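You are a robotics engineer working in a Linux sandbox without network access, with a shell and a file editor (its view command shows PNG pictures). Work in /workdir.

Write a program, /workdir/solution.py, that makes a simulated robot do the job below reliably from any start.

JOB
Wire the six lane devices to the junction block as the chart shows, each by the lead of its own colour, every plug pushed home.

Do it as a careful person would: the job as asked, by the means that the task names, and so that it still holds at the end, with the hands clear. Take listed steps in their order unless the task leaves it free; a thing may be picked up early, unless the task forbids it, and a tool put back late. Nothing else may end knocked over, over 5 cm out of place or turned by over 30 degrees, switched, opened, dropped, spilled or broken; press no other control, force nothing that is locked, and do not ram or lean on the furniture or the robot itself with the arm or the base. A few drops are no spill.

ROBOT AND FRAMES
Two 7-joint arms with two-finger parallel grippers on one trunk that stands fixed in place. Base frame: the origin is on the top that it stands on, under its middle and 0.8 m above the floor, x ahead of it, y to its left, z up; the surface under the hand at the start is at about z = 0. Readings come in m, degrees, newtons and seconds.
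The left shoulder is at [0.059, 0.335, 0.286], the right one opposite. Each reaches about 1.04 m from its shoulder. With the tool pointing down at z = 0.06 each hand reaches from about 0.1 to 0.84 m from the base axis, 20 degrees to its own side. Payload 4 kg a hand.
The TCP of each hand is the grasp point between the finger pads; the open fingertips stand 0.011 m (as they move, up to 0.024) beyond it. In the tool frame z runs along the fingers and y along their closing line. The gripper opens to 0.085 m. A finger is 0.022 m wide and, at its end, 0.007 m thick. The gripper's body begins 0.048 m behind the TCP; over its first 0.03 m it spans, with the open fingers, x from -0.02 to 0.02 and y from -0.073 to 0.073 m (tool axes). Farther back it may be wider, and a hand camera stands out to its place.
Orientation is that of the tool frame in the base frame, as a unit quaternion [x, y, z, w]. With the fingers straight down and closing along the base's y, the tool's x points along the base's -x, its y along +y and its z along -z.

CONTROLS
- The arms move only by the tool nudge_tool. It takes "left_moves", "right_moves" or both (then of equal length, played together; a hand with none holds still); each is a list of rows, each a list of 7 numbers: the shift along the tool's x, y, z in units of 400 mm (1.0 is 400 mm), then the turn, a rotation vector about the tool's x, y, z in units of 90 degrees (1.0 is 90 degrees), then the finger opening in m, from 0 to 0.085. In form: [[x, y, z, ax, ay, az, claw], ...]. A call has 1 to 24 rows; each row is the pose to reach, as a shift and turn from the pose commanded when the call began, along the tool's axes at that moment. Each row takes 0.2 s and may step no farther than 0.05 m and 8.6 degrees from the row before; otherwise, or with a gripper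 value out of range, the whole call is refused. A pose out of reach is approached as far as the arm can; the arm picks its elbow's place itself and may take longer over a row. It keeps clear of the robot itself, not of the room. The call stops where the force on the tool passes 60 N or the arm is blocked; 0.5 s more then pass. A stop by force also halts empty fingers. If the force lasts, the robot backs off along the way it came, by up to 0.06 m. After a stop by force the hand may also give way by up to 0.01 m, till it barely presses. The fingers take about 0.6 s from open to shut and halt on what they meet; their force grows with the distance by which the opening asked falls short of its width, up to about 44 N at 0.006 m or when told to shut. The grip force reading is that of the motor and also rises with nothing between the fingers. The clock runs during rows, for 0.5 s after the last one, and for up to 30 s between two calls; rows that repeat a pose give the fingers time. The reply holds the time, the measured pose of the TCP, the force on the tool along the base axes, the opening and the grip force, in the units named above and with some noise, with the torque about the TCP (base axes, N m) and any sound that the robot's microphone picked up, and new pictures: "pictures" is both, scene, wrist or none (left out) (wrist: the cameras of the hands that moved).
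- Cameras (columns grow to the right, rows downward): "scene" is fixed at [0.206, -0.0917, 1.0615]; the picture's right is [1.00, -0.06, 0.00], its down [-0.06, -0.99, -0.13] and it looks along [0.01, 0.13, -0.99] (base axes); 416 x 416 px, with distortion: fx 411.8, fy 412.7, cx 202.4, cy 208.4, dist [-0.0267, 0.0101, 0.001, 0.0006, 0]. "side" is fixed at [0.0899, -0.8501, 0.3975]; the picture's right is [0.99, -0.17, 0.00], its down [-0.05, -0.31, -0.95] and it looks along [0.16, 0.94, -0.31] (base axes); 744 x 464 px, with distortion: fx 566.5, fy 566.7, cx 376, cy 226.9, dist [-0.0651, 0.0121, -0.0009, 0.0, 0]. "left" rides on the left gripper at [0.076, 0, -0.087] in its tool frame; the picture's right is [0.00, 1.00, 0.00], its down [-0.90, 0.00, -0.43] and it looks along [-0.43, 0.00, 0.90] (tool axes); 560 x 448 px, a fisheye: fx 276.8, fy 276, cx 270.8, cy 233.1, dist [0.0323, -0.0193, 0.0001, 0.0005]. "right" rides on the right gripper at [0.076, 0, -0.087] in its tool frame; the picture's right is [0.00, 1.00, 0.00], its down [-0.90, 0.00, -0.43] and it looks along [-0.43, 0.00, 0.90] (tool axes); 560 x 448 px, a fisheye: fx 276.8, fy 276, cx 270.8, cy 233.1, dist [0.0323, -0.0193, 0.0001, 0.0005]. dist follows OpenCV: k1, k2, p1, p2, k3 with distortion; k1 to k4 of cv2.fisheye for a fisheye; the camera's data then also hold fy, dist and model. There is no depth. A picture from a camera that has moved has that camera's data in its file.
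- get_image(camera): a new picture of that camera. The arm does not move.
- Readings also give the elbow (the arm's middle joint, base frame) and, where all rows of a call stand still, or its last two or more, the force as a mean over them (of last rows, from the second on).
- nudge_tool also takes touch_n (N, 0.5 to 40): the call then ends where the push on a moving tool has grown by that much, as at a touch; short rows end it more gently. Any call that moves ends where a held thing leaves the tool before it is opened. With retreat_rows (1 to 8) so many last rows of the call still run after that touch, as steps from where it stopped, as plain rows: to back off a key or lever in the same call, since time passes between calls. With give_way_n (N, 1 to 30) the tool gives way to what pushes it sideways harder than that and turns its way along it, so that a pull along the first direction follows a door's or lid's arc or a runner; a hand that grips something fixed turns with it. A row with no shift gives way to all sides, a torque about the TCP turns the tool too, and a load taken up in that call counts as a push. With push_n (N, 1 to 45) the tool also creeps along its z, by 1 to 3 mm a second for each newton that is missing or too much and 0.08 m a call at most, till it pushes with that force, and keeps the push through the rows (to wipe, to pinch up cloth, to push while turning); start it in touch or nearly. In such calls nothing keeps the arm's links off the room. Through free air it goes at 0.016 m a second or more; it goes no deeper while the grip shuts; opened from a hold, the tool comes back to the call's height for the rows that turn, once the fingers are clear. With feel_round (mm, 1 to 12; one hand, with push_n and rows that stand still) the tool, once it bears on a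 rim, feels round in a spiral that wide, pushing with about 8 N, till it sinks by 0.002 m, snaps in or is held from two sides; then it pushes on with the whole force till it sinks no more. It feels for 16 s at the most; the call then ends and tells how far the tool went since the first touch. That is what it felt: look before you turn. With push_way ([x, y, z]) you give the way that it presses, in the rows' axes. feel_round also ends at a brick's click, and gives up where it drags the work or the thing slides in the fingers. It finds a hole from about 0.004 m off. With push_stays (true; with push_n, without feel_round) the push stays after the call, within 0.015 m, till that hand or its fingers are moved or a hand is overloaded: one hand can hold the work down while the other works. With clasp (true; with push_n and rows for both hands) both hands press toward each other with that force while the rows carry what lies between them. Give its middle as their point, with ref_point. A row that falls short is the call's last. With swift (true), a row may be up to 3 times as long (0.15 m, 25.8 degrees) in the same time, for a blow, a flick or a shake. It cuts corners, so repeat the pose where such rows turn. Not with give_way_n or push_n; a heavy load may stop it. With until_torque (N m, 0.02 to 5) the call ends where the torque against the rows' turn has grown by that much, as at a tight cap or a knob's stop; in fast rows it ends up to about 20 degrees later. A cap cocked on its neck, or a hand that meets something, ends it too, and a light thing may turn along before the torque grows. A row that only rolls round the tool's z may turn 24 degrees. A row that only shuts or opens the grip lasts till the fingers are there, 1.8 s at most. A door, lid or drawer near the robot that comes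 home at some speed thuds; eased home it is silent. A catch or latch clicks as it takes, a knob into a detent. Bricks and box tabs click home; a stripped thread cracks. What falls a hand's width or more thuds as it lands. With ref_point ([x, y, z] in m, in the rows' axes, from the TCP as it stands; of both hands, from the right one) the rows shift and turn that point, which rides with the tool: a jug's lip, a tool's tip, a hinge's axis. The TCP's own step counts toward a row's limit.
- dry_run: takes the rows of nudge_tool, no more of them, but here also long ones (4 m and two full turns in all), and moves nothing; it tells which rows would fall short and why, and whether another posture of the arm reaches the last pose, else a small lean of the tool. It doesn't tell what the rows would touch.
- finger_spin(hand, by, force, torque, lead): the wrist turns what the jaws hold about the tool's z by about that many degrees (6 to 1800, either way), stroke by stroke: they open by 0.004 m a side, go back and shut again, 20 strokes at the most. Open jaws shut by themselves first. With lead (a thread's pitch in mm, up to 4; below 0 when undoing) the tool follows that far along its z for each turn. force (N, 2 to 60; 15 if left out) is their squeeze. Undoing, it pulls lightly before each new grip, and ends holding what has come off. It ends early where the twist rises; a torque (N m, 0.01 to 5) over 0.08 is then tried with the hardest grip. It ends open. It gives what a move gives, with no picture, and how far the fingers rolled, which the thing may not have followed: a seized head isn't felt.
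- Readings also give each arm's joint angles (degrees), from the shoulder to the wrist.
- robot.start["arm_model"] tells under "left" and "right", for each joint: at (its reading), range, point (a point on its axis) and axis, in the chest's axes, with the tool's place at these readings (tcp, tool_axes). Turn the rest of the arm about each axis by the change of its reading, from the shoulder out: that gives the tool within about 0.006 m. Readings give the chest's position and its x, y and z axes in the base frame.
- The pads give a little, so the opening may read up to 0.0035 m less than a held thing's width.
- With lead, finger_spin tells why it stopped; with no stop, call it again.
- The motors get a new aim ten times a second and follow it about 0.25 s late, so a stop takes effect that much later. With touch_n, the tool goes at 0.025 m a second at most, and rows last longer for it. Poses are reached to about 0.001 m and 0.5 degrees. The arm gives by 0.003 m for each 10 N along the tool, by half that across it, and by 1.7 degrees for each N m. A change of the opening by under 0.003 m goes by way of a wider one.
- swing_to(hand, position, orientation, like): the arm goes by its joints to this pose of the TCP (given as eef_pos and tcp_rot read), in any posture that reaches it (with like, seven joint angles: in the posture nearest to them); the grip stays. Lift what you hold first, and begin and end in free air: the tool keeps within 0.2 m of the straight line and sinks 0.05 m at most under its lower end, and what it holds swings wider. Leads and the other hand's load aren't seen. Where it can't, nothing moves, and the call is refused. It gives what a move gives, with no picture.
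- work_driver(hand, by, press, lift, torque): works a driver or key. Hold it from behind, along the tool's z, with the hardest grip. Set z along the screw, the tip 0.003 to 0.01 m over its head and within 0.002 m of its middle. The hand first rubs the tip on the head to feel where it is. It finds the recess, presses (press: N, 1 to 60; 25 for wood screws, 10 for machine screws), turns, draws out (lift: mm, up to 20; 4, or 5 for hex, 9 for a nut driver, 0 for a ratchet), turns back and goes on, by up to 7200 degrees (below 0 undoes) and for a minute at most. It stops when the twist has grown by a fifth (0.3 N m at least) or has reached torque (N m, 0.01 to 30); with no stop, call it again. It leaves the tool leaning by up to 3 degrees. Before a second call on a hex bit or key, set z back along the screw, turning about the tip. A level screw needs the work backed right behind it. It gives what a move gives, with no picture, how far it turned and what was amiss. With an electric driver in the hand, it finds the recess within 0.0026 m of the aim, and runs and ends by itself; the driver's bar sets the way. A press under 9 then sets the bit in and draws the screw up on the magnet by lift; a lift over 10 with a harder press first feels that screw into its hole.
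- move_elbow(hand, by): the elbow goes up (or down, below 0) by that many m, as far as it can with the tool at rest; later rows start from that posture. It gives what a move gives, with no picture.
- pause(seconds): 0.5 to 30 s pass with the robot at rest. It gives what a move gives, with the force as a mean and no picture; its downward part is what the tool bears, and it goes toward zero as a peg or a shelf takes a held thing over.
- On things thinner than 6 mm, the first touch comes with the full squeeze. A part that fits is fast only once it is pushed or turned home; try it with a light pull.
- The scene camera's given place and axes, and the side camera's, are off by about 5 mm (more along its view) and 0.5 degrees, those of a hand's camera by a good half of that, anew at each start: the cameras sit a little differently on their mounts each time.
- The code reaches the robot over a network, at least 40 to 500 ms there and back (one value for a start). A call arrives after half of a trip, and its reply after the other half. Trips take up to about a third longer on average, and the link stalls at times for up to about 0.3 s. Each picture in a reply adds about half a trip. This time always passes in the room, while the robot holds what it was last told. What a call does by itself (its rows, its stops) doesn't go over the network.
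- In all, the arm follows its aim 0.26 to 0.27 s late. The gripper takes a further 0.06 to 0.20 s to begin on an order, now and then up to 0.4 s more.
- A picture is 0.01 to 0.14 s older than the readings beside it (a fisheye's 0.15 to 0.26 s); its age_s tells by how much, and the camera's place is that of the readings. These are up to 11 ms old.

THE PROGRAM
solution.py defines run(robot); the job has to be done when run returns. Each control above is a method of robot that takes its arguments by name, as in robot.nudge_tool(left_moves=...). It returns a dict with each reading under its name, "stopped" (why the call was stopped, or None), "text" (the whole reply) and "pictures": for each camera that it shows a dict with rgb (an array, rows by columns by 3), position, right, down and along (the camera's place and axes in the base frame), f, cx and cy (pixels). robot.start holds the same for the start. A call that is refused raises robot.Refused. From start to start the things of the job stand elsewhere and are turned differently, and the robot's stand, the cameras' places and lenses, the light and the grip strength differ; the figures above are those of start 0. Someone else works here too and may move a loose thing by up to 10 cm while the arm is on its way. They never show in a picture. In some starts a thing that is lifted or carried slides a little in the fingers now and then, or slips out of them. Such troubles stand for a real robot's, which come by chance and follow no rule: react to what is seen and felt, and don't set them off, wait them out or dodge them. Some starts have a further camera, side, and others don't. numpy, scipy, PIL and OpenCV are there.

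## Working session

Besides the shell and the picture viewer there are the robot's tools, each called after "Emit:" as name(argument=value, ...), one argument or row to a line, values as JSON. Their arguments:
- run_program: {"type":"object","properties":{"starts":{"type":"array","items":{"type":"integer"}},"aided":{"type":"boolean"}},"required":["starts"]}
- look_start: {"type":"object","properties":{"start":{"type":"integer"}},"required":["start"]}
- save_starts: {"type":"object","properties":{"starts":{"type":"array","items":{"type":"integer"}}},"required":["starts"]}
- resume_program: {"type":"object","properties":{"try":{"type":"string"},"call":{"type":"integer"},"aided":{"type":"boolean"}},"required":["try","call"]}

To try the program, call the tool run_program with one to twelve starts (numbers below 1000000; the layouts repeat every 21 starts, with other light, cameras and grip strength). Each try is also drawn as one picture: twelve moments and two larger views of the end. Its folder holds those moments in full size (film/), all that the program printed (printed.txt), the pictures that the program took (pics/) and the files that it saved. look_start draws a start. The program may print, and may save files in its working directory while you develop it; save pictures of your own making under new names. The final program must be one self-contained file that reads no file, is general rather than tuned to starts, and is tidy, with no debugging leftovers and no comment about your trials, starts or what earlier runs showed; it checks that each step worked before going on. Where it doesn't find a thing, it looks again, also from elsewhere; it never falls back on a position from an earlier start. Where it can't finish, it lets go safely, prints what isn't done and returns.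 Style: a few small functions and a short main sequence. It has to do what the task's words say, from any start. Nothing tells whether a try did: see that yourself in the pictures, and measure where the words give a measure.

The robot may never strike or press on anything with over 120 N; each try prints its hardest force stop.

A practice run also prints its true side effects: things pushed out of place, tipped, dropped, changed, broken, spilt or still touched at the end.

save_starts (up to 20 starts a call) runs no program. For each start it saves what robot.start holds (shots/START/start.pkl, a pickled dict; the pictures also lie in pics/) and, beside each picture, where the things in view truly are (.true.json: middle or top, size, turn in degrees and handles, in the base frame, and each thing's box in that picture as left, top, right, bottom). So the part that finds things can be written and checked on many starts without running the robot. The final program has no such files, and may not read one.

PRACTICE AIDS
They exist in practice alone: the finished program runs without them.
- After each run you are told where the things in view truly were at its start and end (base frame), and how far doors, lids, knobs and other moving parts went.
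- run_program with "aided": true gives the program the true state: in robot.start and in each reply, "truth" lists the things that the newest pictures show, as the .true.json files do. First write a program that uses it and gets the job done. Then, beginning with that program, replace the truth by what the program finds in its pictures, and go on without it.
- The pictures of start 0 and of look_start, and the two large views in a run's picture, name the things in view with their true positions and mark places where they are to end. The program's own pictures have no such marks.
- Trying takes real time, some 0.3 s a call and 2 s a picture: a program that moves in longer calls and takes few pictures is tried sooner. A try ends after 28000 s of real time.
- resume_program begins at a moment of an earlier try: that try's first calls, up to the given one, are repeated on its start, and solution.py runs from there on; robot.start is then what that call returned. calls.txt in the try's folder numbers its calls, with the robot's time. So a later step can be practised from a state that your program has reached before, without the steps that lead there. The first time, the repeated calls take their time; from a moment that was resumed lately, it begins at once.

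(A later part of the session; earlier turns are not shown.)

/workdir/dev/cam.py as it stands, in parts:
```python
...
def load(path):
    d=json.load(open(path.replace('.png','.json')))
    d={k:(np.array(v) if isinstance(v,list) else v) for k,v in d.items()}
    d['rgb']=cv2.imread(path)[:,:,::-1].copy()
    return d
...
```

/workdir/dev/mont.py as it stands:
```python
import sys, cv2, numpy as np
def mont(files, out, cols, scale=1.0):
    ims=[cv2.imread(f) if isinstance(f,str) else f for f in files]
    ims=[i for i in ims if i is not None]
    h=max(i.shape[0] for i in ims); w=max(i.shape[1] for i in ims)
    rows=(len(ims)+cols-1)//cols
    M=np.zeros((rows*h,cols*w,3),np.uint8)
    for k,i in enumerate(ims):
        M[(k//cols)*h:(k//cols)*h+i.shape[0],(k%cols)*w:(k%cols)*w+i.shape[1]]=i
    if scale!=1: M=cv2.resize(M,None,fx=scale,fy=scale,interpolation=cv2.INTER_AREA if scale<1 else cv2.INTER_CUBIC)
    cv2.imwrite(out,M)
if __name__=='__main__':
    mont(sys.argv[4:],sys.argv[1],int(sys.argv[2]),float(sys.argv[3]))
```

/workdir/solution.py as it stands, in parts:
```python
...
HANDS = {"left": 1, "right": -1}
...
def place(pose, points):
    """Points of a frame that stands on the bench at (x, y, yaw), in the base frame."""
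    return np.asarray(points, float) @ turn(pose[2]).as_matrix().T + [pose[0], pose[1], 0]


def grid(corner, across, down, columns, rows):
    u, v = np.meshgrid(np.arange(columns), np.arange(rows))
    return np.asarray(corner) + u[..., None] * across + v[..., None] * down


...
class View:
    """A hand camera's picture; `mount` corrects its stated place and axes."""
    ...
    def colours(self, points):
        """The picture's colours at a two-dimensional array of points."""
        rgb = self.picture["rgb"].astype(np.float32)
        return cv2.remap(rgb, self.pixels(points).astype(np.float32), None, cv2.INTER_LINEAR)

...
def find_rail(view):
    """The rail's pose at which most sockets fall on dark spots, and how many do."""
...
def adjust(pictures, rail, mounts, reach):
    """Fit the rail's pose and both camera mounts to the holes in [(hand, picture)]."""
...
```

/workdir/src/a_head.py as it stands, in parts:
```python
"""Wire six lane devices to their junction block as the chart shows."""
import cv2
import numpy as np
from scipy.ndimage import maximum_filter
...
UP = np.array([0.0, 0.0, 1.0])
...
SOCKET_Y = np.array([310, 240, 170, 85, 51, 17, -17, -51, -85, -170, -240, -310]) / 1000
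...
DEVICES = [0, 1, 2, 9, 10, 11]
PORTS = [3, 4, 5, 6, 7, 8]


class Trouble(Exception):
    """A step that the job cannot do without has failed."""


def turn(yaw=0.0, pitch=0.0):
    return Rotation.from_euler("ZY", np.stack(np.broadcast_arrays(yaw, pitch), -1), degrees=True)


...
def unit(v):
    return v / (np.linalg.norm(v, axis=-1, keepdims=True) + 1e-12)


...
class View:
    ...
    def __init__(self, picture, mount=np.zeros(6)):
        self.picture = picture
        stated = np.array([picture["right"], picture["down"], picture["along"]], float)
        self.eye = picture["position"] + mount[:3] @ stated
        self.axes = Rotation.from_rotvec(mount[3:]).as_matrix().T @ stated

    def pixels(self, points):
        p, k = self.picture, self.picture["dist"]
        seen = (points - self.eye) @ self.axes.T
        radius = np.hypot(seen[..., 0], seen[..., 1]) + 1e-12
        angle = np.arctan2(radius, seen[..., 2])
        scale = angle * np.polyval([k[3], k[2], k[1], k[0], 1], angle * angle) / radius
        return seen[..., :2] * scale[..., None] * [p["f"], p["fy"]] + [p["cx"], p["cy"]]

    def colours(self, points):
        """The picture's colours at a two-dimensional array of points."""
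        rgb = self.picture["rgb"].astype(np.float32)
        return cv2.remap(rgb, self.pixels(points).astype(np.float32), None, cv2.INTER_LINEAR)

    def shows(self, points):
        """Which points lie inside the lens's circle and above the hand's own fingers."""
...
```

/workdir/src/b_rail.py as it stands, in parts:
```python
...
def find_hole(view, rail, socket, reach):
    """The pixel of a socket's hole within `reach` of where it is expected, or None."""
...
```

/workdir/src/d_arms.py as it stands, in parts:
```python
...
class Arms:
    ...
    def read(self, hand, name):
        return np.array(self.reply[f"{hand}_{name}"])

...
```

```bash
cd /workdir; python3 - <<'E'
import sys,pickle; sys.path.insert(0,'/workdir/dev')
from mont import mont
for s in (0,16):
    for n,k,o in pickle.load(open(f'runs/006_start{s}/log.pkl','rb')):
        print(s,o['t'],o['left_joint angles'],o['left_elbow'][2],'|',o['right_eef_pos'],o['right_joint angles'],o['right_elbow'][2],o.get("left joints allow a turn about the tool's z of"),o.get("right joints allow a turn about the tool's z of"))
a=pickle.load(open('runs/006_start12/log.pkl','rb'))[2][2]['pictures']
b=pickle.load(open('runs/006_start9/log.pkl','rb'))
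ims=[a['left'],b[-2][2]['pictures']['left'],b[-1][2]['pictures']['left'],a['right'],b[-2][2]['pictures']['right'],b[-1][2]['pictures']['right']]
mont([i['rgb'][:,:,::-1] for i in ims],'/tmp/m1.png',3,0.85)
E
```

```text
0 0.0 [-6.0, 13.0, -31.6, 97.5, 7.1, 71.5, 152.8] 0.6988 | [0.413, -0.202, 0.3499] [-30.9, 21.5, -72.2, 87.5, 20.5, 85.9, 138.4] 0.6794 None None
0 1.6 [-7.3, 0.3, -33.2, 109.8, 0.2, 69.8, 154.0] 0.7078 | [0.3197, -0.1992, 0.3501] [-71.0, 6.5, -102.8, 99.9, 6.4, 81.5, 147.1] 0.7048 [20.0, -330.0] [330.0, -90.0]
0 4.2 [0.6, 3.2, -38.3, 137.8, 28.1, 28.4, 117.9] 0.706 | [0.3207, -0.1988, 0.1708] [-79.4, -6.7, -107.7, 137.2, 5.6, 25.3, 145.9] 0.7042 [60.0, -290.0] [360.0, -40.0]
0 11.3 [26.1, 25.2, -22.0, 133.0, 51.7, 22.8, 86.4] 0.6662 | [0.3371, -0.2081, 0.0804] [-139.6, -20.9, -159.6, 140.8, -17.8, 8.9, 175.2] 0.6794 [110.0, -360.0] [360.0, -40.0]
0 13.6 [25.5, 26.6, -18.4, 132.0, 39.8, 25.2, 71.7] 0.6611 | [0.3269, -0.2398, 0.0698] [-136.5, -24.2, -150.9, 139.4, -22.3, 14.7, 154.3] 0.668 [140.0, -360.0] [360.0, -60.0]
0 15.7 [11.2, 27.5, -30.6, 135.6, 53.8, 20.8, 107.7] 0.6602 | [0.3267, -0.2382, 0.0714] [-160.2, -20.7, -175.3, 142.9, 1.2, 8.2, 176.4] 0.6768 [90.0, -360.0] [360.0, 0.0]
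0 17.8 [-2.5, 32.8, -35.9, 129.1, 40.2, 29.0, 114.8] 0.6388 | [0.3461, -0.2798, 0.0591] [-169.0, -26.0, -174.5, 134.1, -2.5, 20.2, 175.9] 0.6666 [90.0, -360.0] [360.0, 0.0]
0 20.0 [-12.8, 18.7, -53.6, 114.4, 18.0, 55.3, 130.4] 0.6834 | [0.3487, -0.2401, 0.2006] [-146.8, -8.4, -157.0, 119.8, -3.9, 52.8, 172.0] 0.7042 [110.0, -330.0] [360.0, 0.0]
0 22.6 [-12.8, -29.6, -40.5, 115.8, -3.4, 55.9, 151.9] 0.6474 | [0.3182, -0.24, 0.3797] [-116.9, 27.6, -167.9, 122.0, 35.7, 65.3, 119.4] 0.6564 [60.0, -120.0] [300.0, -100.0]
16 0.0 [-29.1, 36.8, -72.8, 86.0, 35.3, 83.0, 135.3] 0.624 | [0.4141, -0.2004, 0.3524] [-27.1, 18.2, -64.0, 87.0, 16.3, 85.0, 142.8] 0.6873 None None
16 2.0 [-49.2, 19.4, -94.0, 110.3, 20.5, 72.2, 128.4] 0.6868 | [0.3202, -0.1994, 0.3522] [-45.4, -3.9, -65.8, 99.5, -3.6, 82.0, 160.1] 0.7056 [100.0, -320.0] [360.0, -10.0]
16 5.0 [-29.5, 9.3, -72.6, 137.4, 40.9, 32.8, 104.5] 0.7026 | [0.3199, -0.1993, 0.1706] [-73.4, -8.8, -99.9, 137.4, -1.0, 25.2, 152.7] 0.7009 [130.0, -290.0] [360.0, -40.0]
16 13.9 [-0.6, 40.1, -47.7, 117.7, 63.2, 40.7, 90.4] 0.6072 | [0.4393, -0.2094, 0.0813] [-151.1, -27.4, -164.2, 124.9, -12.9, 17.4, 176.2] 0.6585 [90.0, -360.0] [360.0, -10.0]
16 16.8 [0.5, 39.6, -42.5, 115.8, 53.1, 42.6, 71.7] 0.6134 | [0.4296, -0.2386, 0.0705] [-144.9, -31.0, -152.8, 122.6, -20.1, 24.4, 156.0] 0.6457 [120.0, -360.0] [360.0, -50.0]
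16 19.3 [-9.8, 42.8, -53.2, 119.4, 62.3, 41.7, 105.9] 0.5968 | [0.4291, -0.2367, 0.0706] [-164.5, -27.9, -175.3, 125.3, -1.5, 19.0, 176.5] 0.6563 [80.0, -360.0] [360.0, 0.0]
16 21.3 [-16.4, 48.3, -53.8, 110.8, 52.0, 49.6, 114.1] 0.5691 | [0.4454, -0.2663, 0.0632] [-168.2, -31.8, -173.9, 117.8, -2.5, 28.6, 176.4] 0.6449 [70.0, -360.0] [360.0, 0.0]
16 24.2 [-16.8, 37.9, -65.1, 98.2, 36.7, 68.4, 121.7] 0.6197 | [0.4498, -0.2405, 0.1991] [-164.1, -19.3, -171.3, 104.6, -3.6, 56.3, 174.4] 0.6852 [80.0, -360.0] [360.0, 0.0]
16 27.6 [-61.9, 16.0, -119.0, 109.1, 47.9, 64.6, 108.6] 0.6939 | [0.4168, -0.2413, 0.3801] [-126.7, 15.8, -156.2, 115.4, 29.1, 50.4, 138.6] 0.689 [90.0, -300.0] [320.0, -90.0]
```

View /tmp/m1.png

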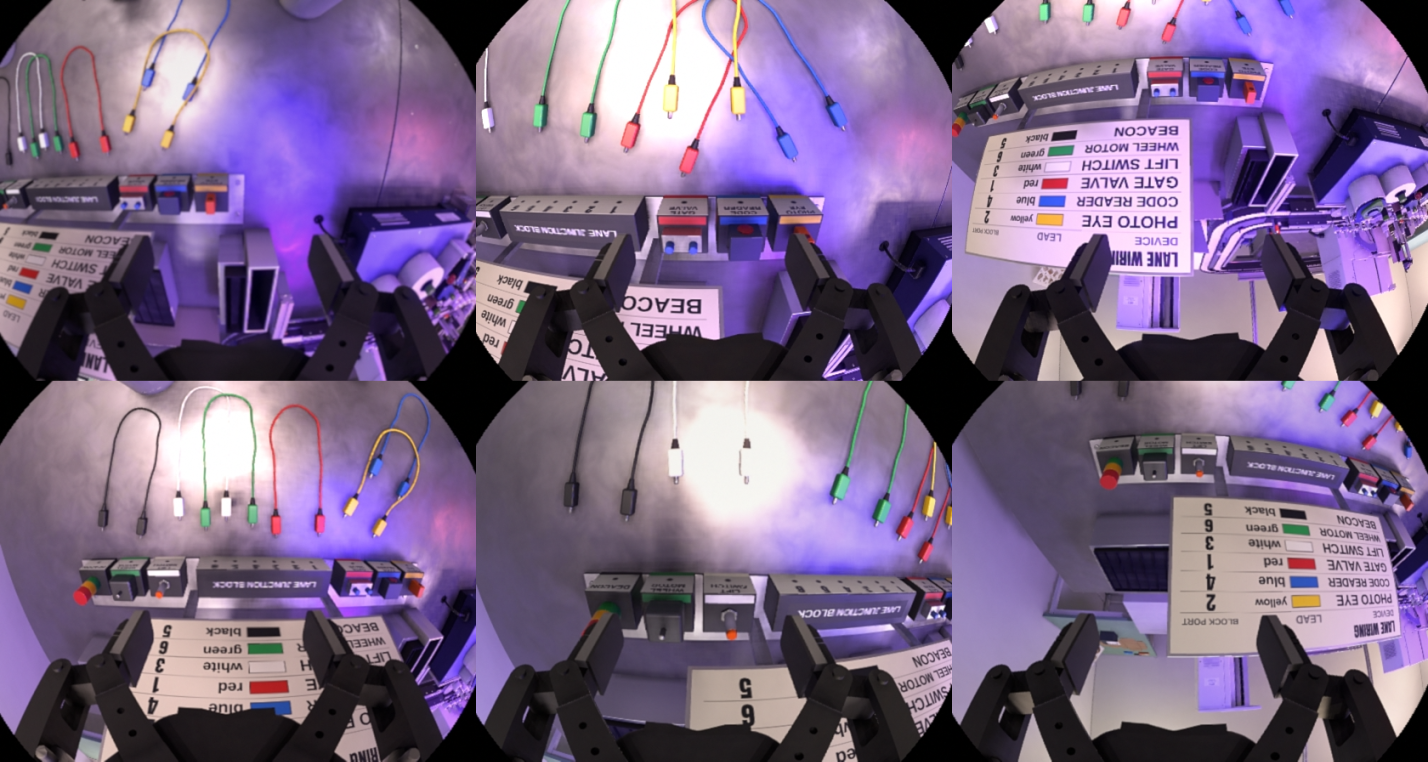

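```bash
cd /workdir; cat > dev/cal.py <<'E'
import sys,pickle,time; sys.path.insert(0,'/workdir/dev'); sys.path.insert(0,'/workdir')
from solution import *
import cam
from mont import mont
np.set_printoptions(precision=4,suppress=True,linewidth=170)
out={}; ims=[]
for s in (0,8,9,16,19):
    log=pickle.load(open(f'/workdir/runs/006_start{s}/log.pkl','rb'))
    rail=max((find_rail(View(log[2][2]['pictures'][h])) for h in HANDS),key=lambda f:f[0])[1]
    for use in ([2,3,4,5,6],[3,4,5],[2,4,5]):
        pics=[(h,log[i][2]['pictures'][h]) for i in use for h in HANDS]
        r,m=rail,{h:np.zeros(6) for h in HANDS}
        for reach in (0.012,0.003):
            r,m,sup=adjust(pics,r,m,reach)
        print(s,use,r,m['left'],m['right'],sup)
        out.setdefault(s,(r,m))
    r,m=out[s]
    v=View(log[-1][2]['pictures']['right'],m['right'])
    t=np.radians(15)
    g=place(r,grid([0.072+0.25*np.sin(t),0.23,0.105+0.25*np.cos(t)],[0,-0.001,0],[-0.001*np.sin(t),0,-0.001*np.cos(t)],460,270))
    ims.append(v.colours(g).astype(np.uint8)[:,:,::-1])
    if s==9:
        v=View(log[-1][2]['pictures']['left'],m['left']); ims.append(v.colours(g).astype(np.uint8)[:,:,::-1])
mont(ims,'/tmp/m1.png',3,1)
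pickle.dump(out,open('/workdir/dev/cal.pkl','wb'))
E
python3 dev/cal.py
```

```text
0 [2, 3, 4, 5, 6] [ 0.4    -0.0404  0.1879] [ 0.0005  0.0024  0.0027  0.0059  0.0034 -0.0042] [ 0.0008  0.001   0.0001  0.0037  0.0036 -0.0016] 26
0 [3, 4, 5] [ 0.4    -0.0402  0.3102] [ 0.0002  0.0015  0.0027  0.002   0.0062 -0.0066] [ 0.0005  0.0015  0.0003  0.0049  0.0054 -0.0036] 13
0 [2, 4, 5] [ 0.4    -0.0403  0.2871] [ 0.0006  0.0023  0.0024  0.0065  0.0038 -0.0054] [ 0.0008  0.0015  0.0002  0.0049  0.0037 -0.0029] 14
8 [2, 3, 4, 5, 6] [ 0.3993 -0.0896 -0.0493] [-0.0012  0.0002  0.0007  0.0034 -0.0005  0.0086] [ 0.0005 -0.0015 -0.0035 -0.006   0.0047  0.0065] 26
8 [3, 4, 5] [ 0.3993 -0.0895 -0.0433] [-0.0012 -0.0001  0.0007  0.0018 -0.0002  0.0084] [ 0.0006 -0.0011 -0.0037 -0.0033  0.0044  0.006 ] 14
8 [2, 4, 5] [ 0.3992 -0.0896 -0.0441] [-0.001   0.0001  0.0007  0.003  -0.0011  0.0086] [ 0.0004 -0.0014 -0.0035 -0.0056  0.0051  0.0062] 15
9 [2, 3, 4, 5, 6] [ 0.4498 -0.0404  0.029 ] [-0.0024 -0.0001 -0.0033  0.0031  0.0015 -0.0014] [ 0.0023  0.0008  0.0031 -0.0024 -0.0005 -0.0094] 28
9 [3, 4, 5] [ 0.4499 -0.0404 -0.0322] [-0.0019 -0.0001 -0.003   0.0022 -0.0006  0.    ] [ 0.0026  0.0005  0.0029 -0.0031 -0.0023 -0.0081] 14
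9 [2, 4, 5] [ 0.4498 -0.0403 -0.0146] [-0.0021  0.0001 -0.0031  0.0033  0.0011 -0.0009] [ 0.0023  0.0006  0.003  -0.0028 -0.0002 -0.009 ] 17
16 [2, 3, 4, 5, 6] [ 0.4991 -0.0411  0.089 ] [ 0.0015 -0.0047  0.0001 -0.0033  0.0001  0.0003] [-0.0002 -0.0001 -0.0006  0.     -0.0013 -0.002 ] 21
16 [3, 4, 5] [ 0.4989 -0.041   0.1365] [ 0.0018 -0.0054  0.0003 -0.0059 -0.0006 -0.0004] [-0.0002 -0.0003 -0.0005 -0.001  -0.0016 -0.0027] 11
16 [2, 4, 5] [ 0.4987 -0.041   0.1496] [ 0.0023 -0.0052  0.0003 -0.0037 -0.0017  0.    ] [-0.0009 -0.0002 -0.0002 -0.0003  0.0008 -0.0037] 16
19 [2, 3, 4, 5, 6] [0.4    0.0101 0.0188] [ 0.0008 -0.0011  0.0032 -0.0014  0.0031  0.0008] [-0.001   0.0012 -0.0041  0.0001 -0.0035 -0.0006] 28
19 [3, 4, 5] [0.4001 0.0102 0.0038] [ 0.0008 -0.0004  0.003   0.0026  0.0033  0.0009] [-0.0007  0.0016 -0.0043  0.0026 -0.0047 -0.0007] 15
19 [2, 4, 5] [ 0.3999  0.0101 -0.0112] [ 0.0009 -0.0012  0.0032 -0.0024  0.0025  0.0008] [-0.001   0.0013 -0.0041  0.0005 -0.0035 -0.0001] 17
```

View /tmp/m1.png

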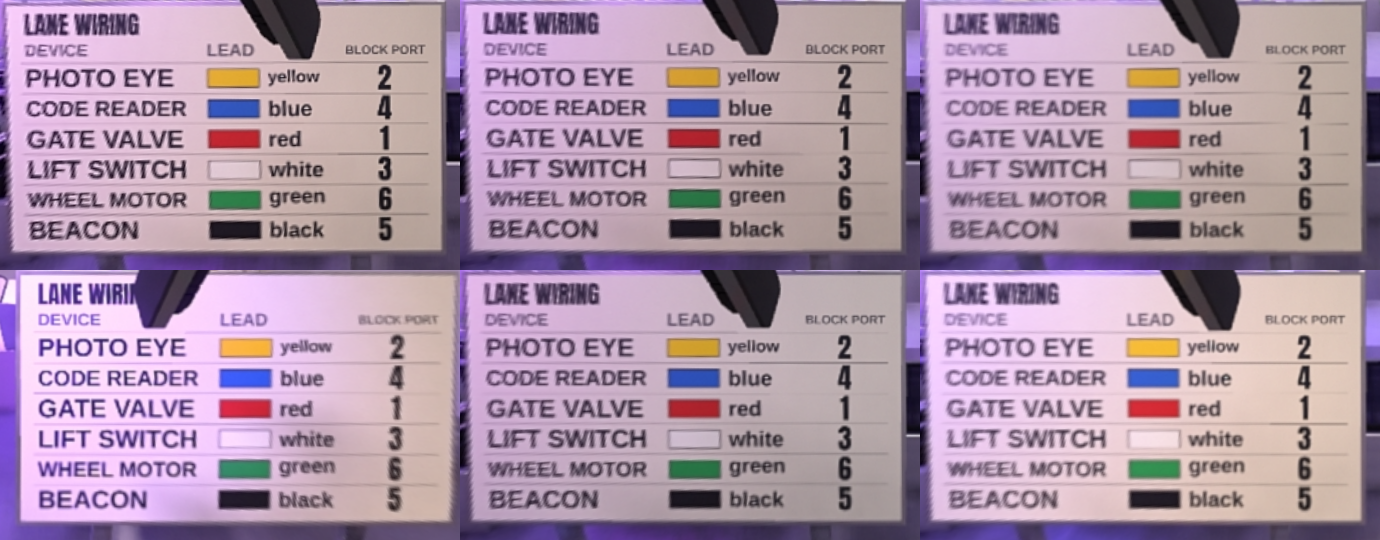

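```bash
cd /workdir; cat > src/b2_chart.py <<'E'
def colour_costs(rgb, neutral):
    """How unlike each lead colour `rgb` is, beside something neutral in the same light."""
    rgb, neutral = np.asarray(rgb, float) + 4, np.asarray(neutral, float) + 4
    tint = np.log(rgb) - 0.5 * np.log(neutral)
    chroma = complex(tint[0] - (tint[1] + tint[2]) / 2, 0.866 * (tint[1] - tint[2]))
    vivid = np.clip((abs(chroma) - 0.1) / 0.25, 0, 1)
    bright = np.clip((rgb.mean() / neutral.mean() - 0.55) / 0.4, 0, 1)
    costs = {name: 1 - vivid + abs(np.angle(chroma / np.exp(1j * np.radians(hue)))) for name, hue in HUES.items()}
    costs.update(white=vivid + 1 - bright, black=vivid + bright)
    return np.array([costs[name] for name in COLOURS])


def name_colours(samples):
    """The colour names of six (rgb, neutral) samples, each name once."""
    costs = np.array([colour_costs(*sample) for sample in samples])
    rows, names = linear_sum_assignment(costs)
    if costs[rows, names].max() > 0.9:
        raise Trouble("the colours on the chart or on the devices are not clear")
    return [COLOURS[k] for k in names]


def patch_colour(view, rail, middle, down):
    points = place(rail, grid(middle + np.array([0, 0.01, 0]), [0, -0.002, 0], down, 11, 2))
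    return np.median(view.colours(points).reshape(-1, 3), 0)


def device_colours(views, rail):
    """The colour of the band at each device's foot."""
    samples = []
    for socket in DEVICES:
        clear = [view for view in views if find_hole(view, rail, socket, 0.002) is not None]
        if not clear:
            raise Trouble("a device is not in sight")
        samples.append([np.median([patch_colour(view, rail, [0, SOCKET_Y[socket], z], -0.001 * UP) for view in clear], 0)
                        for z in (0.009, 0.019)])
    return name_colours(samples)


def read_chart(chart, views, rail):
    """{colour: its two sockets, left first}; the chart's digits are matched with those on the block."""
    rows = CHART_ROW + np.outer(range(6), 0.0296 * CHART_DOWN)
    colours = name_colours([[patch_colour(chart, rail, row + [0, y, 0], 0.002 * CHART_DOWN) for y in (SWATCH_Y, PAPER_Y)]
                            for row in rows])
    digits = [chart.colours(place(rail, grid(row + [0, DIGIT_Y + 0.016, 0] - 0.02 * CHART_DOWN,
                                             [0, -0.0005, 0], 0.0005 * CHART_DOWN, 65, 81))).mean(2) for row in rows]
    likeness = np.zeros((6, 6))
    for k, port in enumerate(PORTS):
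        for view in views:
            if find_hole(view, rail, port, 0.002) is not None:
                glyph = view.colours(place(rail, grid([0, SOCKET_Y[port] + 0.0063, 0.0595], [0, -0.00035, 0], -0.00035 * UP, 37, 54)))
                matches = [cv2.matchTemplate(digit, glyph.mean(2), cv2.TM_CCOEFF_NORMED).max() for digit in digits]
                likeness[:, k] = np.maximum(likeness[:, k], matches)
    ports = linear_sum_assignment(-likeness)[1]
    DEBUG['likeness'] = likeness
    if likeness[range(6), ports].min() < 0.6:
        raise Trouble("the chart's port numbers are not clear")
    devices = dict(zip(device_colours(views, rail), DEVICES))
    return {colour: sorted([devices[colour], PORTS[port]]) for colour, port in zip(colours, ports)}


E
python3 - <<'E'
s=open('/workdir/src/a_head.py').read()
s=s.replace('''PORTS = [3, 4, 5, 6, 7, 8]
''','''PORTS = [3, 4, 5, 6, 7, 8]
CHART_ROW = np.array([0.108, 0, 0.274])          # the middle of the chart's first row
CHART_DOWN = -np.array([0.259, 0, 0.966])
SWATCH_Y, PAPER_Y, DIGIT_Y = -0.01, -0.118, -0.156

HUES = {"red": -5, "yellow": 48, "green": 135, "blue": 215}
COLOURS = [*HUES, "white", "black"]
DEBUG = {}
''')
open('/workdir/src/a_head.py','w').write(s)
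E
cat src/a_head.py src/b_rail.py src/b2_chart.py src/d_arms.py > solution.py
cat > dev/chart.py <<'E'
import sys,pickle,time; sys.path.insert(0,'/workdir/dev'); sys.path.insert(0,'/workdir')
from solution import *
from mont import mont
np.set_printoptions(precision=2,suppress=True,linewidth=170)
C=pickle.load(open('/workdir/dev/cal.pkl','rb')); ims=[]
for s in C:
    log=pickle.load(open(f'/workdir/runs/006_start{s}/log.pkl','rb')); r,m=C[s]
    views=[View(log[i][2]['pictures'][h],m[h]) for i in (2,3,4,5,6) for h in HANDS]
    for h in HANDS:
        v=View(log[-1][2]['pictures'][h],m[h])
        try: print(s,h,read_chart(v,views,r))
        except Trouble as e: print(s,h,e)
        L=DEBUG['likeness']; S=np.sort(L,1); print(S[:,-1],S[:,-1]-S[:,-2])
        if s==9:
            im=v.colours(place(r,grid(CHART_ROW+[0,0.03,0]-0.03*CHART_DOWN,[0,-0.0005,0],0.0005*CHART_DOWN,460,420))).astype(np.uint8).copy()
            for k in range(6):
                for y in (SWATCH_Y,PAPER_Y,DIGIT_Y): cv2.circle(im,(int((0.03-y)/0.0005),int(60+k*59.2)),2,(0,255,0),-1)
            ims.append(im[:,:,::-1])
    if s==9:
        ims.append(np.vstack([np.hstack([v.colours(place(r,grid([0,SOCKET_Y[p]+0.0063,0.0595],[0,-0.00035,0],-0.00035*UP,37,54))) for p in PORTS]) for v in views[:7]]).astype(np.uint8)[:,:,::-1])
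mont(ims,'/tmp/m1.png',3,1)
E
python3 dev/chart.py
```

```text
0 left {'yellow': [0, 4], 'blue': [1, 6], 'red': [2, 3], 'white': [5, 9], 'green': [8, 10], 'black': [7, 11]}
[0.98 0.98 0.98 0.97 0.96 0.96] [0.18 0.12 0.23 0.17 0.11 0.11]
0 right {'yellow': [0, 4], 'blue': [1, 6], 'red': [2, 3], 'white': [5, 9], 'green': [8, 10], 'black': [7, 11]}
[0.97 0.96 0.98 0.96 0.95 0.96] [0.19 0.13 0.26 0.18 0.15 0.11]
8 left {'yellow': [0, 4], 'blue': [1, 6], 'red': [2, 3], 'white': [5, 9], 'green': [8, 10], 'black': [7, 11]}
[0.97 0.98 0.99 0.96 0.96 0.97] [0.14 0.14 0.21 0.07 0.09 0.08]
8 right {'yellow': [0, 4], 'blue': [1, 6], 'red': [2, 3], 'white': [5, 9], 'green': [8, 10], 'black': [7, 11]}
[0.97 0.97 0.99 0.96 0.98 0.97] [0.18 0.19 0.28 0.16 0.12 0.07]
9 left the colours on the chart or on the devices are not clear
[0.97 0.97 0.99 0.96 0.98 0.97] [0.18 0.19 0.28 0.16 0.12 0.07]
9 right {'yellow': [0, 4], 'blue': [1, 6], 'red': [2, 3], 'white': [5, 9], 'green': [8, 10], 'black': [7, 11]}
[0.99 0.96 0.99 0.97 0.97 0.97] [0.19 0.19 0.25 0.17 0.13 0.08]
16 left {'yellow': [0, 4], 'blue': [1, 6], 'red': [2, 3], 'white': [5, 9], 'green': [8, 10], 'black': [7, 11]}
[0.97 0.98 0.98 0.97 0.95 0.95] [0.15 0.18 0.23 0.17 0.09 0.1 ]
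16 right {'yellow': [0, 4], 'blue': [1, 6], 'red': [2, 3], 'white': [5, 9], 'green': [8, 10], 'black': [7, 11]}
[0.98 0.96 0.99 0.97 0.96 0.97] [0.2  0.2  0.27 0.19 0.12 0.08]
19 left {'yellow': [0, 4], 'blue': [1, 6], 'red': [2, 3], 'white': [5, 9], 'green': [8, 10], 'black': [7, 11]}
[0.98 0.98 0.99 0.97 0.96 0.97] [0.12 0.15 0.18 0.11 0.11 0.09]
19 right {'yellow': [0, 4], 'blue': [1, 6], 'red': [2, 3], 'white': [5, 9], 'green': [8, 10], 'black': [7, 11]}
[0.98 0.96 0.99 0.98 0.97 0.97] [0.19 0.18 0.26 0.17 0.1  0.07]
```

View /tmp/m1.png

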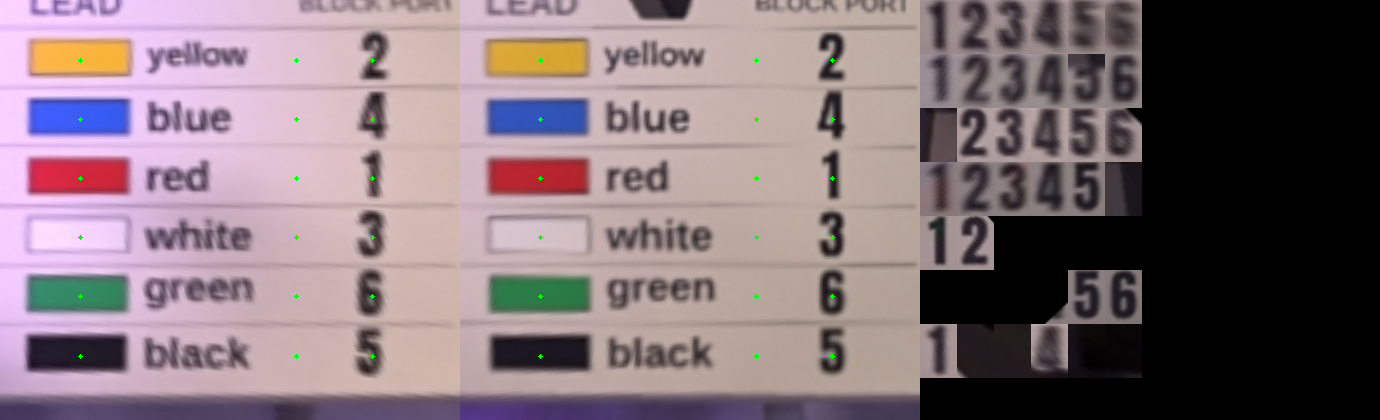

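```bash
cd /workdir; sed -i 's/np.asarray(rgb, float) + 4, np.asarray(neutral, float) + 4/np.asarray(rgb, float) + 25, np.asarray(neutral, float) + 25/; s/(abs(chroma) - 0.1) \/ 0.25/(abs(chroma) - 0.08) \/ 0.2/' src/b2_chart.py
cat > src/c_plugs.py <<'E'
# ---------------------------------------------------------------- plugs
# A plug's pose is (x, y, z, yaw, pitch) of its body's middle; its own x runs from the boot to the pin.

def plug_edges():
    """Samples along the edges of the body and the sides of the boot: point, way, two face normals, radius."""
    x, y, z = np.eye(3)
    edges = [(a * x + 6 * (s * y + t * z), x, s * y, t * z, 2) for a in (-12, -6, 0, 6, 12) for s in (-1, 1) for t in (-1, 1)]
    for u, v in ((y, z), (z, y)):
        edges += [(14 * s * x + 6 * t * v + a * u, u, s * x, t * v, 2) for s in (-1, 1) for t in (-1, 1)
                  for a in ((-4.5, -1.5, 1.5, 4.5) if s > 0 else (-5.8, 5.8))]
    edges += [(-a * x, s * x, 0 * x, 0 * x, 4.7 - (a - 16) * 0.16) for a in (20, 23, 26) for s in (-1, 1)]
    point, way, first, second, radius = (np.array(column, float) for column in zip(*edges))
    return point / 1000, way, first, second, radius[:, None] / 1000


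EDGES = plug_edges()
TOP = grid([-0.011, -0.004, 0.008], [0.0044, 0, 0], [0, 0.004, 0], 6, 3).reshape(-1, 3)
BOOT = grid([-0.026, -0.001, 0.001], [0.002, 0, 0], [0, 0.002, 0], 3, 2).reshape(-1, 3)


def on_plugs(poses, points):
    """Points in plugs' own axes, in the base frame: one row for each pose."""
    return points @ turn(poses[:, 3], poses[:, 4]).as_matrix().transpose(0, 2, 1) + poses[:, None, :3]


def outline(view, poses, margin):
    """The colours `margin` inside and outside the outline of a plug at each pose, and which samples count."""
    point, way, first, second, radius = EDGES
    sight = unit(turn(poses[:, 3], poses[:, 4]).inv().apply(view.eye - poses[:, :3])[:, None] - point)
    normal = unit(np.cross(way, sight))
    normal *= np.where((normal * (first + second)).sum(-1, keepdims=True) < 0, -1, 1)
    counts = (sight * first).sum(-1) * (sight * second).sum(-1) <= 0
    return *(view.colours(on_plugs(poses, point + normal * (radius + side * margin))) for side in (-1, 1)), counts


def edge_scores(view, poses, margin):
    inside, outside, counts = outline(view, poses, margin)
    contrast = np.linalg.norm(np.sqrt(inside + 4) - np.sqrt(outside + 4), axis=-1)
    return (counts * contrast / (contrast + 1.5)).sum(1) / counts.sum(1)


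def fit_plug(view, pose, spread, rounds=6, score=edge_scores):
    """The pose near `pose` whose outline lies best on the picture's edges."""
    random, pixel = np.random.default_rng(0), np.linalg.norm(pose[:3] - view.eye) / view.picture["f"]
    best = pose
    for shrink in 0.6 ** np.arange(rounds):
        poses = np.vstack([best, best + shrink * np.asarray(spread) * random.normal(size=(120, 5))])
        scores = score(view, poses, max(1.3 * pixel, 0.6 * shrink * max(spread[:3])))
        best = poses[scores.argmax()]
    return best


def judge_plug(view, pose):
    """(colour, trust from 0 to 1) of the plug that the picture may show at this pose."""
    poses, pixel = pose[None], np.linalg.norm(pose[:3] - view.eye) / view.picture["f"]
    top, boot = (view.colours(on_plugs(poses, points))[0] for points in (TOP, BOOT))
    _, outside, counts = outline(view, poses, 0.004)
    body, ground = np.median(top, 0), np.median(outside[counts], 0)
    costs = colour_costs(body, ground)
    uneven = np.linalg.norm(top - body, axis=1).mean() / (np.linalg.norm(body - ground) + 20)
    dark = np.median(boot.max(1)) / ground.max()
    edge = edge_scores(view, poses, 1.5 * pixel)[0]
    DEBUG['judge'] = (edge, costs.min(), uneven, dark, body, ground)
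    return COLOURS[costs.argmin()], edge * np.prod(np.clip([1.3 - costs.min(), 1.3 - 2 * uneven, 2.6 - 2.8 * dark], 0, 1))


def spots_on_bench(view, rail):
    """Places in front of the rail where something thicker than a cord stands out from the bench."""
    points = place(rail, grid([0, 0.6, 0.012], [0, -0.002, 0], [-0.002, 0, 0], 600, 200))
    image = view.colours(points).astype(np.uint8)
    odd = np.linalg.norm(np.sqrt(image + 4.0) - np.sqrt(cv2.medianBlur(image, 25) + 4.0), axis=-1).astype(np.float32)
    odd = cv2.GaussianBlur(cv2.morphologyEx(odd, cv2.MORPH_OPEN, np.ones((3, 3))), (0, 0), 2.5)
    near = np.linalg.norm((points - view.eye)[..., :2], axis=-1) < 1.5 * view.eye[2]
    peaks = (odd == maximum_filter(odd, 9)) & (odd > 0.7) & near & view.shows(points)
    peaks[:4] = False
    return points[peaks][np.argsort(-odd[peaks])[:40]]


def plug_at(view, spot):
    """The best guess at a plug lying on the bench with its body or its boot at this spot."""
    poses = np.array([[spot[0], spot[1], 0.008, yaw, 0] for yaw in range(-180, 180, 15)], float)
    shifts = np.array([[along, across, 0] for along in (-8, -4, 0, 4, 8, 18, 22) for across in (-3, 0, 3)]) / 1000
    poses = np.c_[on_plugs(poses, shifts).reshape(-1, 3), np.repeat(poses[:, 3:], len(shifts), 0)]
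    dark = view.colours(on_plugs(poses, BOOT)).max(2).mean(1)
    scores = edge_scores(view, poses, 0.0025) - 0.25 * dark / np.percentile(dark, 75)
    pose = fit_plug(view, poses[scores.argmax()], [0.002, 0.002, 0, 5, 0], 4)
    return Plug(pose, *judge_plug(view, pose))


E
python3 - <<'E'
s=open('/workdir/src/a_head.py').read()
s=s.replace('import cv2\n','from collections import namedtuple\n\nimport cv2\n').replace('DEBUG = {}\n','DEBUG = {}\n\nPlug = namedtuple("Plug", "pose colour trust")\n')
s=s.replace('''        self.picture = picture
''','''        self.picture, self.rgb = picture, picture["rgb"].astype(np.float32)
''').replace('''        rgb = self.picture["rgb"].astype(np.float32)
        return cv2.remap(rgb,''','''        return cv2.remap(self.rgb,''')
open('/workdir/src/a_head.py','w').write(s)
E
cat src/a_head.py src/b_rail.py src/b2_chart.py src/c_plugs.py src/d_arms.py > solution.py
cat > dev/det.py <<'E'
import sys,pickle,time,json,glob; sys.path.insert(0,'/workdir/dev'); sys.path.insert(0,'/workdir')
from solution import *
from mont import mont
np.set_printoptions(precision=2,suppress=True,linewidth=170)
def truth(s):
    T={}
    for f in glob.glob(f'/workdir/shots/{s%21}/pics/*.true.json'):
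        for t in json.load(open(f))['things']:
            if 'plug' in t['name']: T[tuple(t['centre'])]=t
    return list(T.values())
def draw(v,plugs,thr=0.15):
    im=cv2.resize(v.picture['rgb'],None,fx=1.5,fy=1.5).copy()
    for p in plugs:
        if p.trust<thr: continue
        q=v.pixels(on_plugs(p.pose[None],np.array([[-16,-8,8],[16,-8,8],[26,0,0],[16,8,8],[-16,8,8]])/1000))[0]*1.5
        cv2.polylines(im,[q.round().astype(np.int32)],True,(0,255,255),1); cv2.putText(im,f'{p.colour[:3]}{p.trust*100:.0f}',tuple((q[2]+[-15,14]).astype(int)),0,0.45,(0,255,0),1)
    return im[:440,:,::-1]
if __name__=='__main__':
  C=pickle.load(open('/workdir/dev/cal.pkl','rb')); ims=[]
  for s in C:
    log=pickle.load(open(f'/workdir/runs/006_start{s}/log.pkl','rb')); r,m=C[s]; T=truth(s)
    for i in (2,7):
      for h in HANDS:
        v=View(log[i][2]['pictures'][h],m[h]); t=time.time()
        P=[];txt=[]
        for sp in spots_on_bench(v,r):
            p=plug_at(v,sp); P.append(p)
            d=[np.linalg.norm(p.pose[:2]-x['centre'][:2]) for x in T]; k=np.argmin(d); dy=(p.pose[3]-T[k]['yaw']-90+180)%360-180
            if d[k]<0.006: txt.append(f"{p.colour[:3]}{p.trust*100:.0f}"+('' if T[k]['name'].startswith(p.colour) and abs(dy)<8 else f'!{dy:.0f}'))
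            elif p.trust>0.1: txt.append(f'({p.colour[:3]}{p.trust*100:.0f})')
        print(s,i,h[0],len(P),f'{time.time()-t:.1f}s',' '.join(txt))
        if s in (8,16) and i==7: ims.append(draw(v,P))
  mont(ims,'/tmp/m1.png',2,0.9)
E
python3 dev/det.py
```

```text
0 2 l 29 1.1s yel76 blu18!-11 yel80 blu64 gre72 red56 gre70 red51 red53 yel80 (whi62) (gre15) (blu17) (whi23) (whi12) (whi19)
0 2 r 26 1.0s red76!-8 gre77 whi80 red75!-11 whi79 whi79 gre80 (bla40) (whi56) (whi53) (whi36) (whi19) (whi25) (whi50) (whi29)
0 7 l 37 1.3s whi80 gre75 yel82 red78 (blu24) red80 yel79 gre72 blu76 gre72 yel79 blu76 yel82 (whi18) (whi27)
0 7 r 33 1.2s red81 gre79 red80 gre83 yel79 whi71 (bla84) whi60 (bla69) (bla69) whi71 (whi26) (whi13) (whi28) (whi21) (whi12) (whi32) whi37!177
8 2 l 26 0.9s blu82 yel73!-13 yel53 yel57 yel73!-13 red52 red70!-10 red70!-11 (red26) (whi50) (whi16) (whi17) (whi11)
8 2 r 34 1.2s red78 red78 (yel17) (bla54) (bla60) (whi53) whi68 gre56 gre70 (whi34) (bla20) gre70 (whi13) whi67 (whi20)
8 7 l 40 1.5s whi48 yel77 red80 red77 yel79 whi64 gre72 gre73 blu83 gre72 yel76 gre73 blu74 blu83 (yel11) (whi33)
8 7 r 37 1.3s red79 red78 yel81 gre81 yel80 gre81 whi71 (whi31) (bla70) whi75 (bla32) (whi14) (whi34) (whi26) (whi39) (whi24)
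9 2 l 29 1.1s blu72 gre72!-10 yel80 blu70 gre69!-9 yel67 red52 yel70 red42 red53 (whi15)
9 2 r 40 1.5s whi75 red78!-10 gre76 gre73 gre74 (yel20) (yel20) whi79 whi79 (bla55) (bla68) (bla70) (bla69) (bla45) (whi19) (bla37) (bla19) (bla18) (whi34) (bla15) (whi11) (whi42)
9 7 l 36 1.3s gre73 gre77 whi79 red82 red80 blu72 yel75 blu76 whi55!0 yel74 (bla26) (whi33) whi55!0
9 7 r 34 1.2s red76 gre78 red70!-16 yel79 gre78 (bla78) (bla23) whi65 whi51 (bla14) (whi15) (whi12) whi65 (whi49) (whi15) (whi14) (whi20) (bla25)
16 2 l 31 1.1s yel45 yel74 blu58!9 blu66 red71!-10 red67 red42 red64 gre57 gre51 gre50 (whi45) (whi13) (blu14) (whi41)
16 2 r 40 1.4s whi47 whi78 red76 yel57!14 red76 yel71!-14 yel76 gre70 gre73 (bla71) (bla71) (bla61) (bla61) (bla28) (whi17)
16 7 l 28 1.0s whi80 yel78 yel82 red80 red75 gre55 gre71 blu70 blu70 (bla26) blu72 (whi37) (whi23)
16 7 r 32 1.1s yel80 gre77 yel76 red78 red79 whi81 gre76 whi71 (bla69) (whi48) (whi48) whi71 (blu13) (blu11) (whi20) (whi20)
19 2 l 23 0.8s yel74 red58 yel71 gre69 blu75 red71 gre72 blu73 blu73 yel70 (whi19)
19 2 r 31 1.1s red76 gre75 yel1!-20 red76 red76 gre75 whi53 (bla54) (bla74) whi59 (bla78) (whi22) (whi14) (whi23) (whi39) (whi19) (whi17) (whi16)
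19 7 l 31 1.2s whi74!-10 red80 red77 blu81 yel73 gre72 gre69 yel79 blu74 yel73 (whi18) yel79 blu74 (whi14)
19 7 r 38 1.4s red77 red76 yel72 yel76 (bla85) blu69 gre79 (bla80) blu67 whi67 (whi13) whi17!177 (whi12) (red18) (whi20) (bla27) (whi32)
```

View /tmp/m1.png

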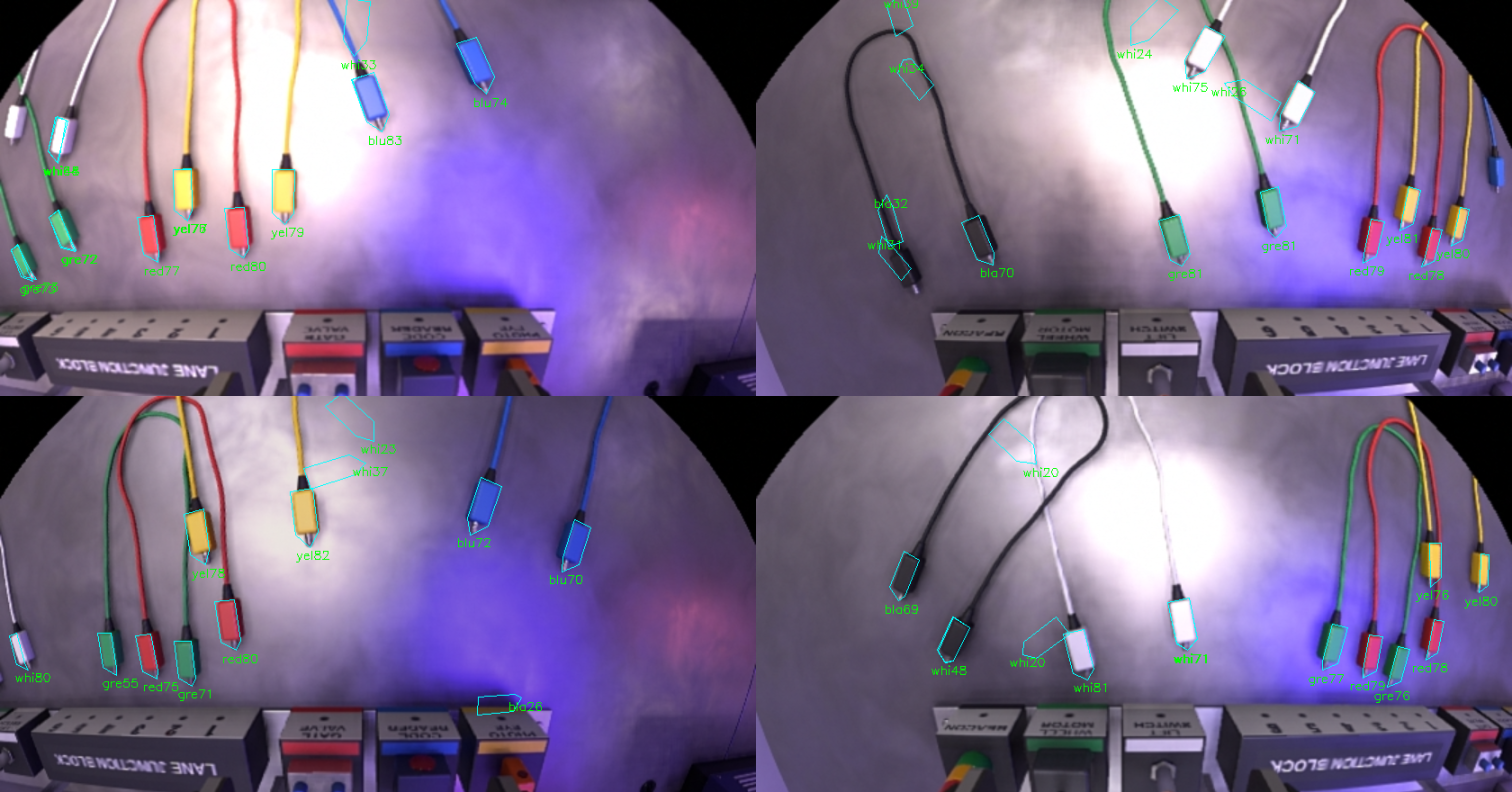

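```bash
cd /workdir; python3 - <<'E'
s=open('/workdir/src/b2_chart.py').read()
a=s.index('    rgb, neutral = np.asarray'); b=s.index('    costs = {name')
s=s[:a]+'''    tint = np.log(rgb + 25) - 0.5 * np.log(neutral + 25)
    chroma = complex(tint[0] - (tint[1] + tint[2]) / 2, 0.866 * (tint[1] - tint[2]))
    vivid = np.clip((abs(chroma) - 0.1) / 0.2, 0, 1)
    bright = np.clip((rgb.sum() / (neutral.sum() + 1) - 0.7) / 0.25, 0, 1)
'''+s[b:]
open('/workdir/src/b2_chart.py','w').write(s)
s=open('/workdir/src/c_plugs.py').read()
a=s.index('    uneven = np.linalg'); b=s.index('def spots_on_bench')
s=s[:a]+'''    apart = np.linalg.norm(np.sqrt(body) - np.sqrt(ground)) + np.clip(ground.min() - 215, 0, 20) / 10
    uneven = np.linalg.norm(np.sqrt(top) - np.sqrt(body), axis=1).mean() / (apart + 1)
    dark = np.median(boot.max(1)) / (ground.max() + 1)
    edge = edge_scores(view, poses, 1.5 * pixel)[0]
    DEBUG['judge'] = (edge, costs.min(), apart, uneven, dark, body, ground)
    doubts = np.clip([1.4 - costs.min(), apart - 0.7, 1.4 - 2 * uneven, 3.2 - 3.3 * dark], 0, 1)
    return COLOURS[costs.argmin()], edge * doubts.prod()


'''+s[b:]
a=s.index('    pose = fit_plug(view, poses[scores')
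s=s[:a]+'''    facing = np.cos(np.radians(poses[:, 3] - poses[scores.argmax(), 3]))
    fits = [fit_plug(view, poses[(scores * among).argmax()], [0.003, 0.003, 0, 8, 0], 5) for among in (facing > 0, facing < 0)]
    return max((Plug(pose, *judge_plug(view, pose)) for pose in fits), key=lambda plug: plug.trust)


'''
s=s.replace("edge_scores(view, poses, 0.0025) - 0.25 * dark / np.percentile(dark, 75)","edge_scores(view, poses, 0.0025) * (1 - 0.3 * np.minimum(dark / np.percentile(dark, 75), 1))")
open('/workdir/src/c_plugs.py','w').write(s)
E
cat src/a_head.py src/b_rail.py src/b2_chart.py src/c_plugs.py src/d_arms.py > solution.py; python3 dev/det.py; python3 dev/chart.py | grep -c yellow
```

```text
0 2 l 29 1.8s yel76 blu68 yel80 blu64 gre73 red71 gre73 red70 red70 yel80 (whi62) (yel12) (whi28) (whi17) (whi14) (bla27) (bla11)
0 2 r 26 1.6s red81 gre77 whi80 red79 whi79 whi79 gre80 (bla60) (bla11) (bla69) (bla69) (whi44) (whi22) (bla31) (whi41)
0 7 l 37 2.3s whi80 gre75 yel82 red78 (blu26) red80 yel79 gre72 blu76 gre72 (bla24) yel79 blu76 (bla19) yel82 (blu12) (whi15) (whi12) (whi14)
0 7 r 33 2.0s red81 gre79 red80 gre83 yel80 whi71 (bla84) whi60 (bla74) (bla74) whi72 (whi12) (whi41) whi53!-178
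8 2 l 26 1.6s blu82 yel73!-13 yel71!-10 yel71!-10 yel73 red66 red70 red70 red71!-12 (whi45) (blu11) (bla18) (bla23) (whi14) (whi28)
8 2 r 34 2.1s yel9!-179 red78 red77 (yel27) (bla72) (bla70) (whi56) whi68 gre59 gre70 (whi47) (bla18) (whi61) gre70 (whi13) (bla20) (bla14) whi67
8 7 l 40 2.4s whi71 yel77 red80 red77 yel79 whi70 gre72 gre73 blu83 gre72 yel77 gre73 blu74 blu83 (bla21) (whi28) (bla22) (whi16) (whi21) (whi13)
8 7 r 37 2.3s red80 red78 yel81 gre81 yel80 gre81 whi72 (bla68) (bla73) whi76 (bla26) (bla22) (whi17)
9 2 l 29 1.8s blu72 gre72!-11 yel80 blu70 gre68 yel75 red72 yel75 red61 red72 (bla26) (whi20) (bla27) (whi34)
9 2 r 40 2.4s whi79 red81 gre76 gre75 gre75 (yel30) (yel19) whi79 whi79 (bla71) (bla71) (bla71) (bla71) (bla47) (whi39) (bla39) (bla21) (whi23) (bla21) (whi39) (whi26) (whi51) (bla27) (bla17) (whi24)
9 7 l 36 2.2s gre73 gre77 whi79 red82 red80 blu71 yel79 blu76 whi65!1 yel79 (bla36) (bla11) (bla20) (blu13) whi66!1 (whi15) blu0!-169 (whi17)
9 7 r 34 2.0s red79 gre78 red77 yel79 gre78 (bla79) (bla72) whi65 whi52 (bla27) (bla14) (whi11) (bla17) (whi41) whi65 (bla12) (bla11) (bla36)
16 2 l 31 1.9s yel71 yel75 blu67 blu66 red58 red75 red61 red75 gre70 gre69 gre69 (whi12) (blu20)
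16 2 r 40 2.4s whi66 whi78 red76 yel75 red76 yel76 yel76 gre70 gre73 (bla72) (bla72) (bla70) (bla70) (bla43) (whi12)
16 7 l 28 1.7s whi80 yel78 yel82 red80 red75 gre68 gre71 (red18) blu70 blu70 (red15) (bla39) blu71 (whi28)
16 7 r 32 1.9s yel80 gre77 yel78 red78 red79 whi81 gre76 whi71 (bla74) (bla67) (bla67) whi71 (whi33) (blu15) (whi26)
19 2 l 23 1.5s yel77 red72 yel77 gre69 blu75 red75 gre72 blu73 blu73 (bla16) yel77 (bla22) (bla19) (bla27)
19 2 r 31 1.9s red76 gre75 yel76 red76 red76 gre75 whi66 (bla69) (bla78) whi59 (bla78) (blu12) (blu17) (whi11) (whi26) (whi28) (whi14)
19 7 l 31 1.9s whi74!-10 red80 red77 blu81 yel76 gre71 gre71 yel79 blu74 yel76 (whi30) (bla26) yel79 blu74 (whi49) (whi14)
19 7 r 38 2.3s red77 red76 yel79 yel79 (bla86) gre75 blu69 gre79 (bla80) whi46 blu69 whi68 (whi12) whi22!177 (bla13) (bla37) (whi12)
10
```

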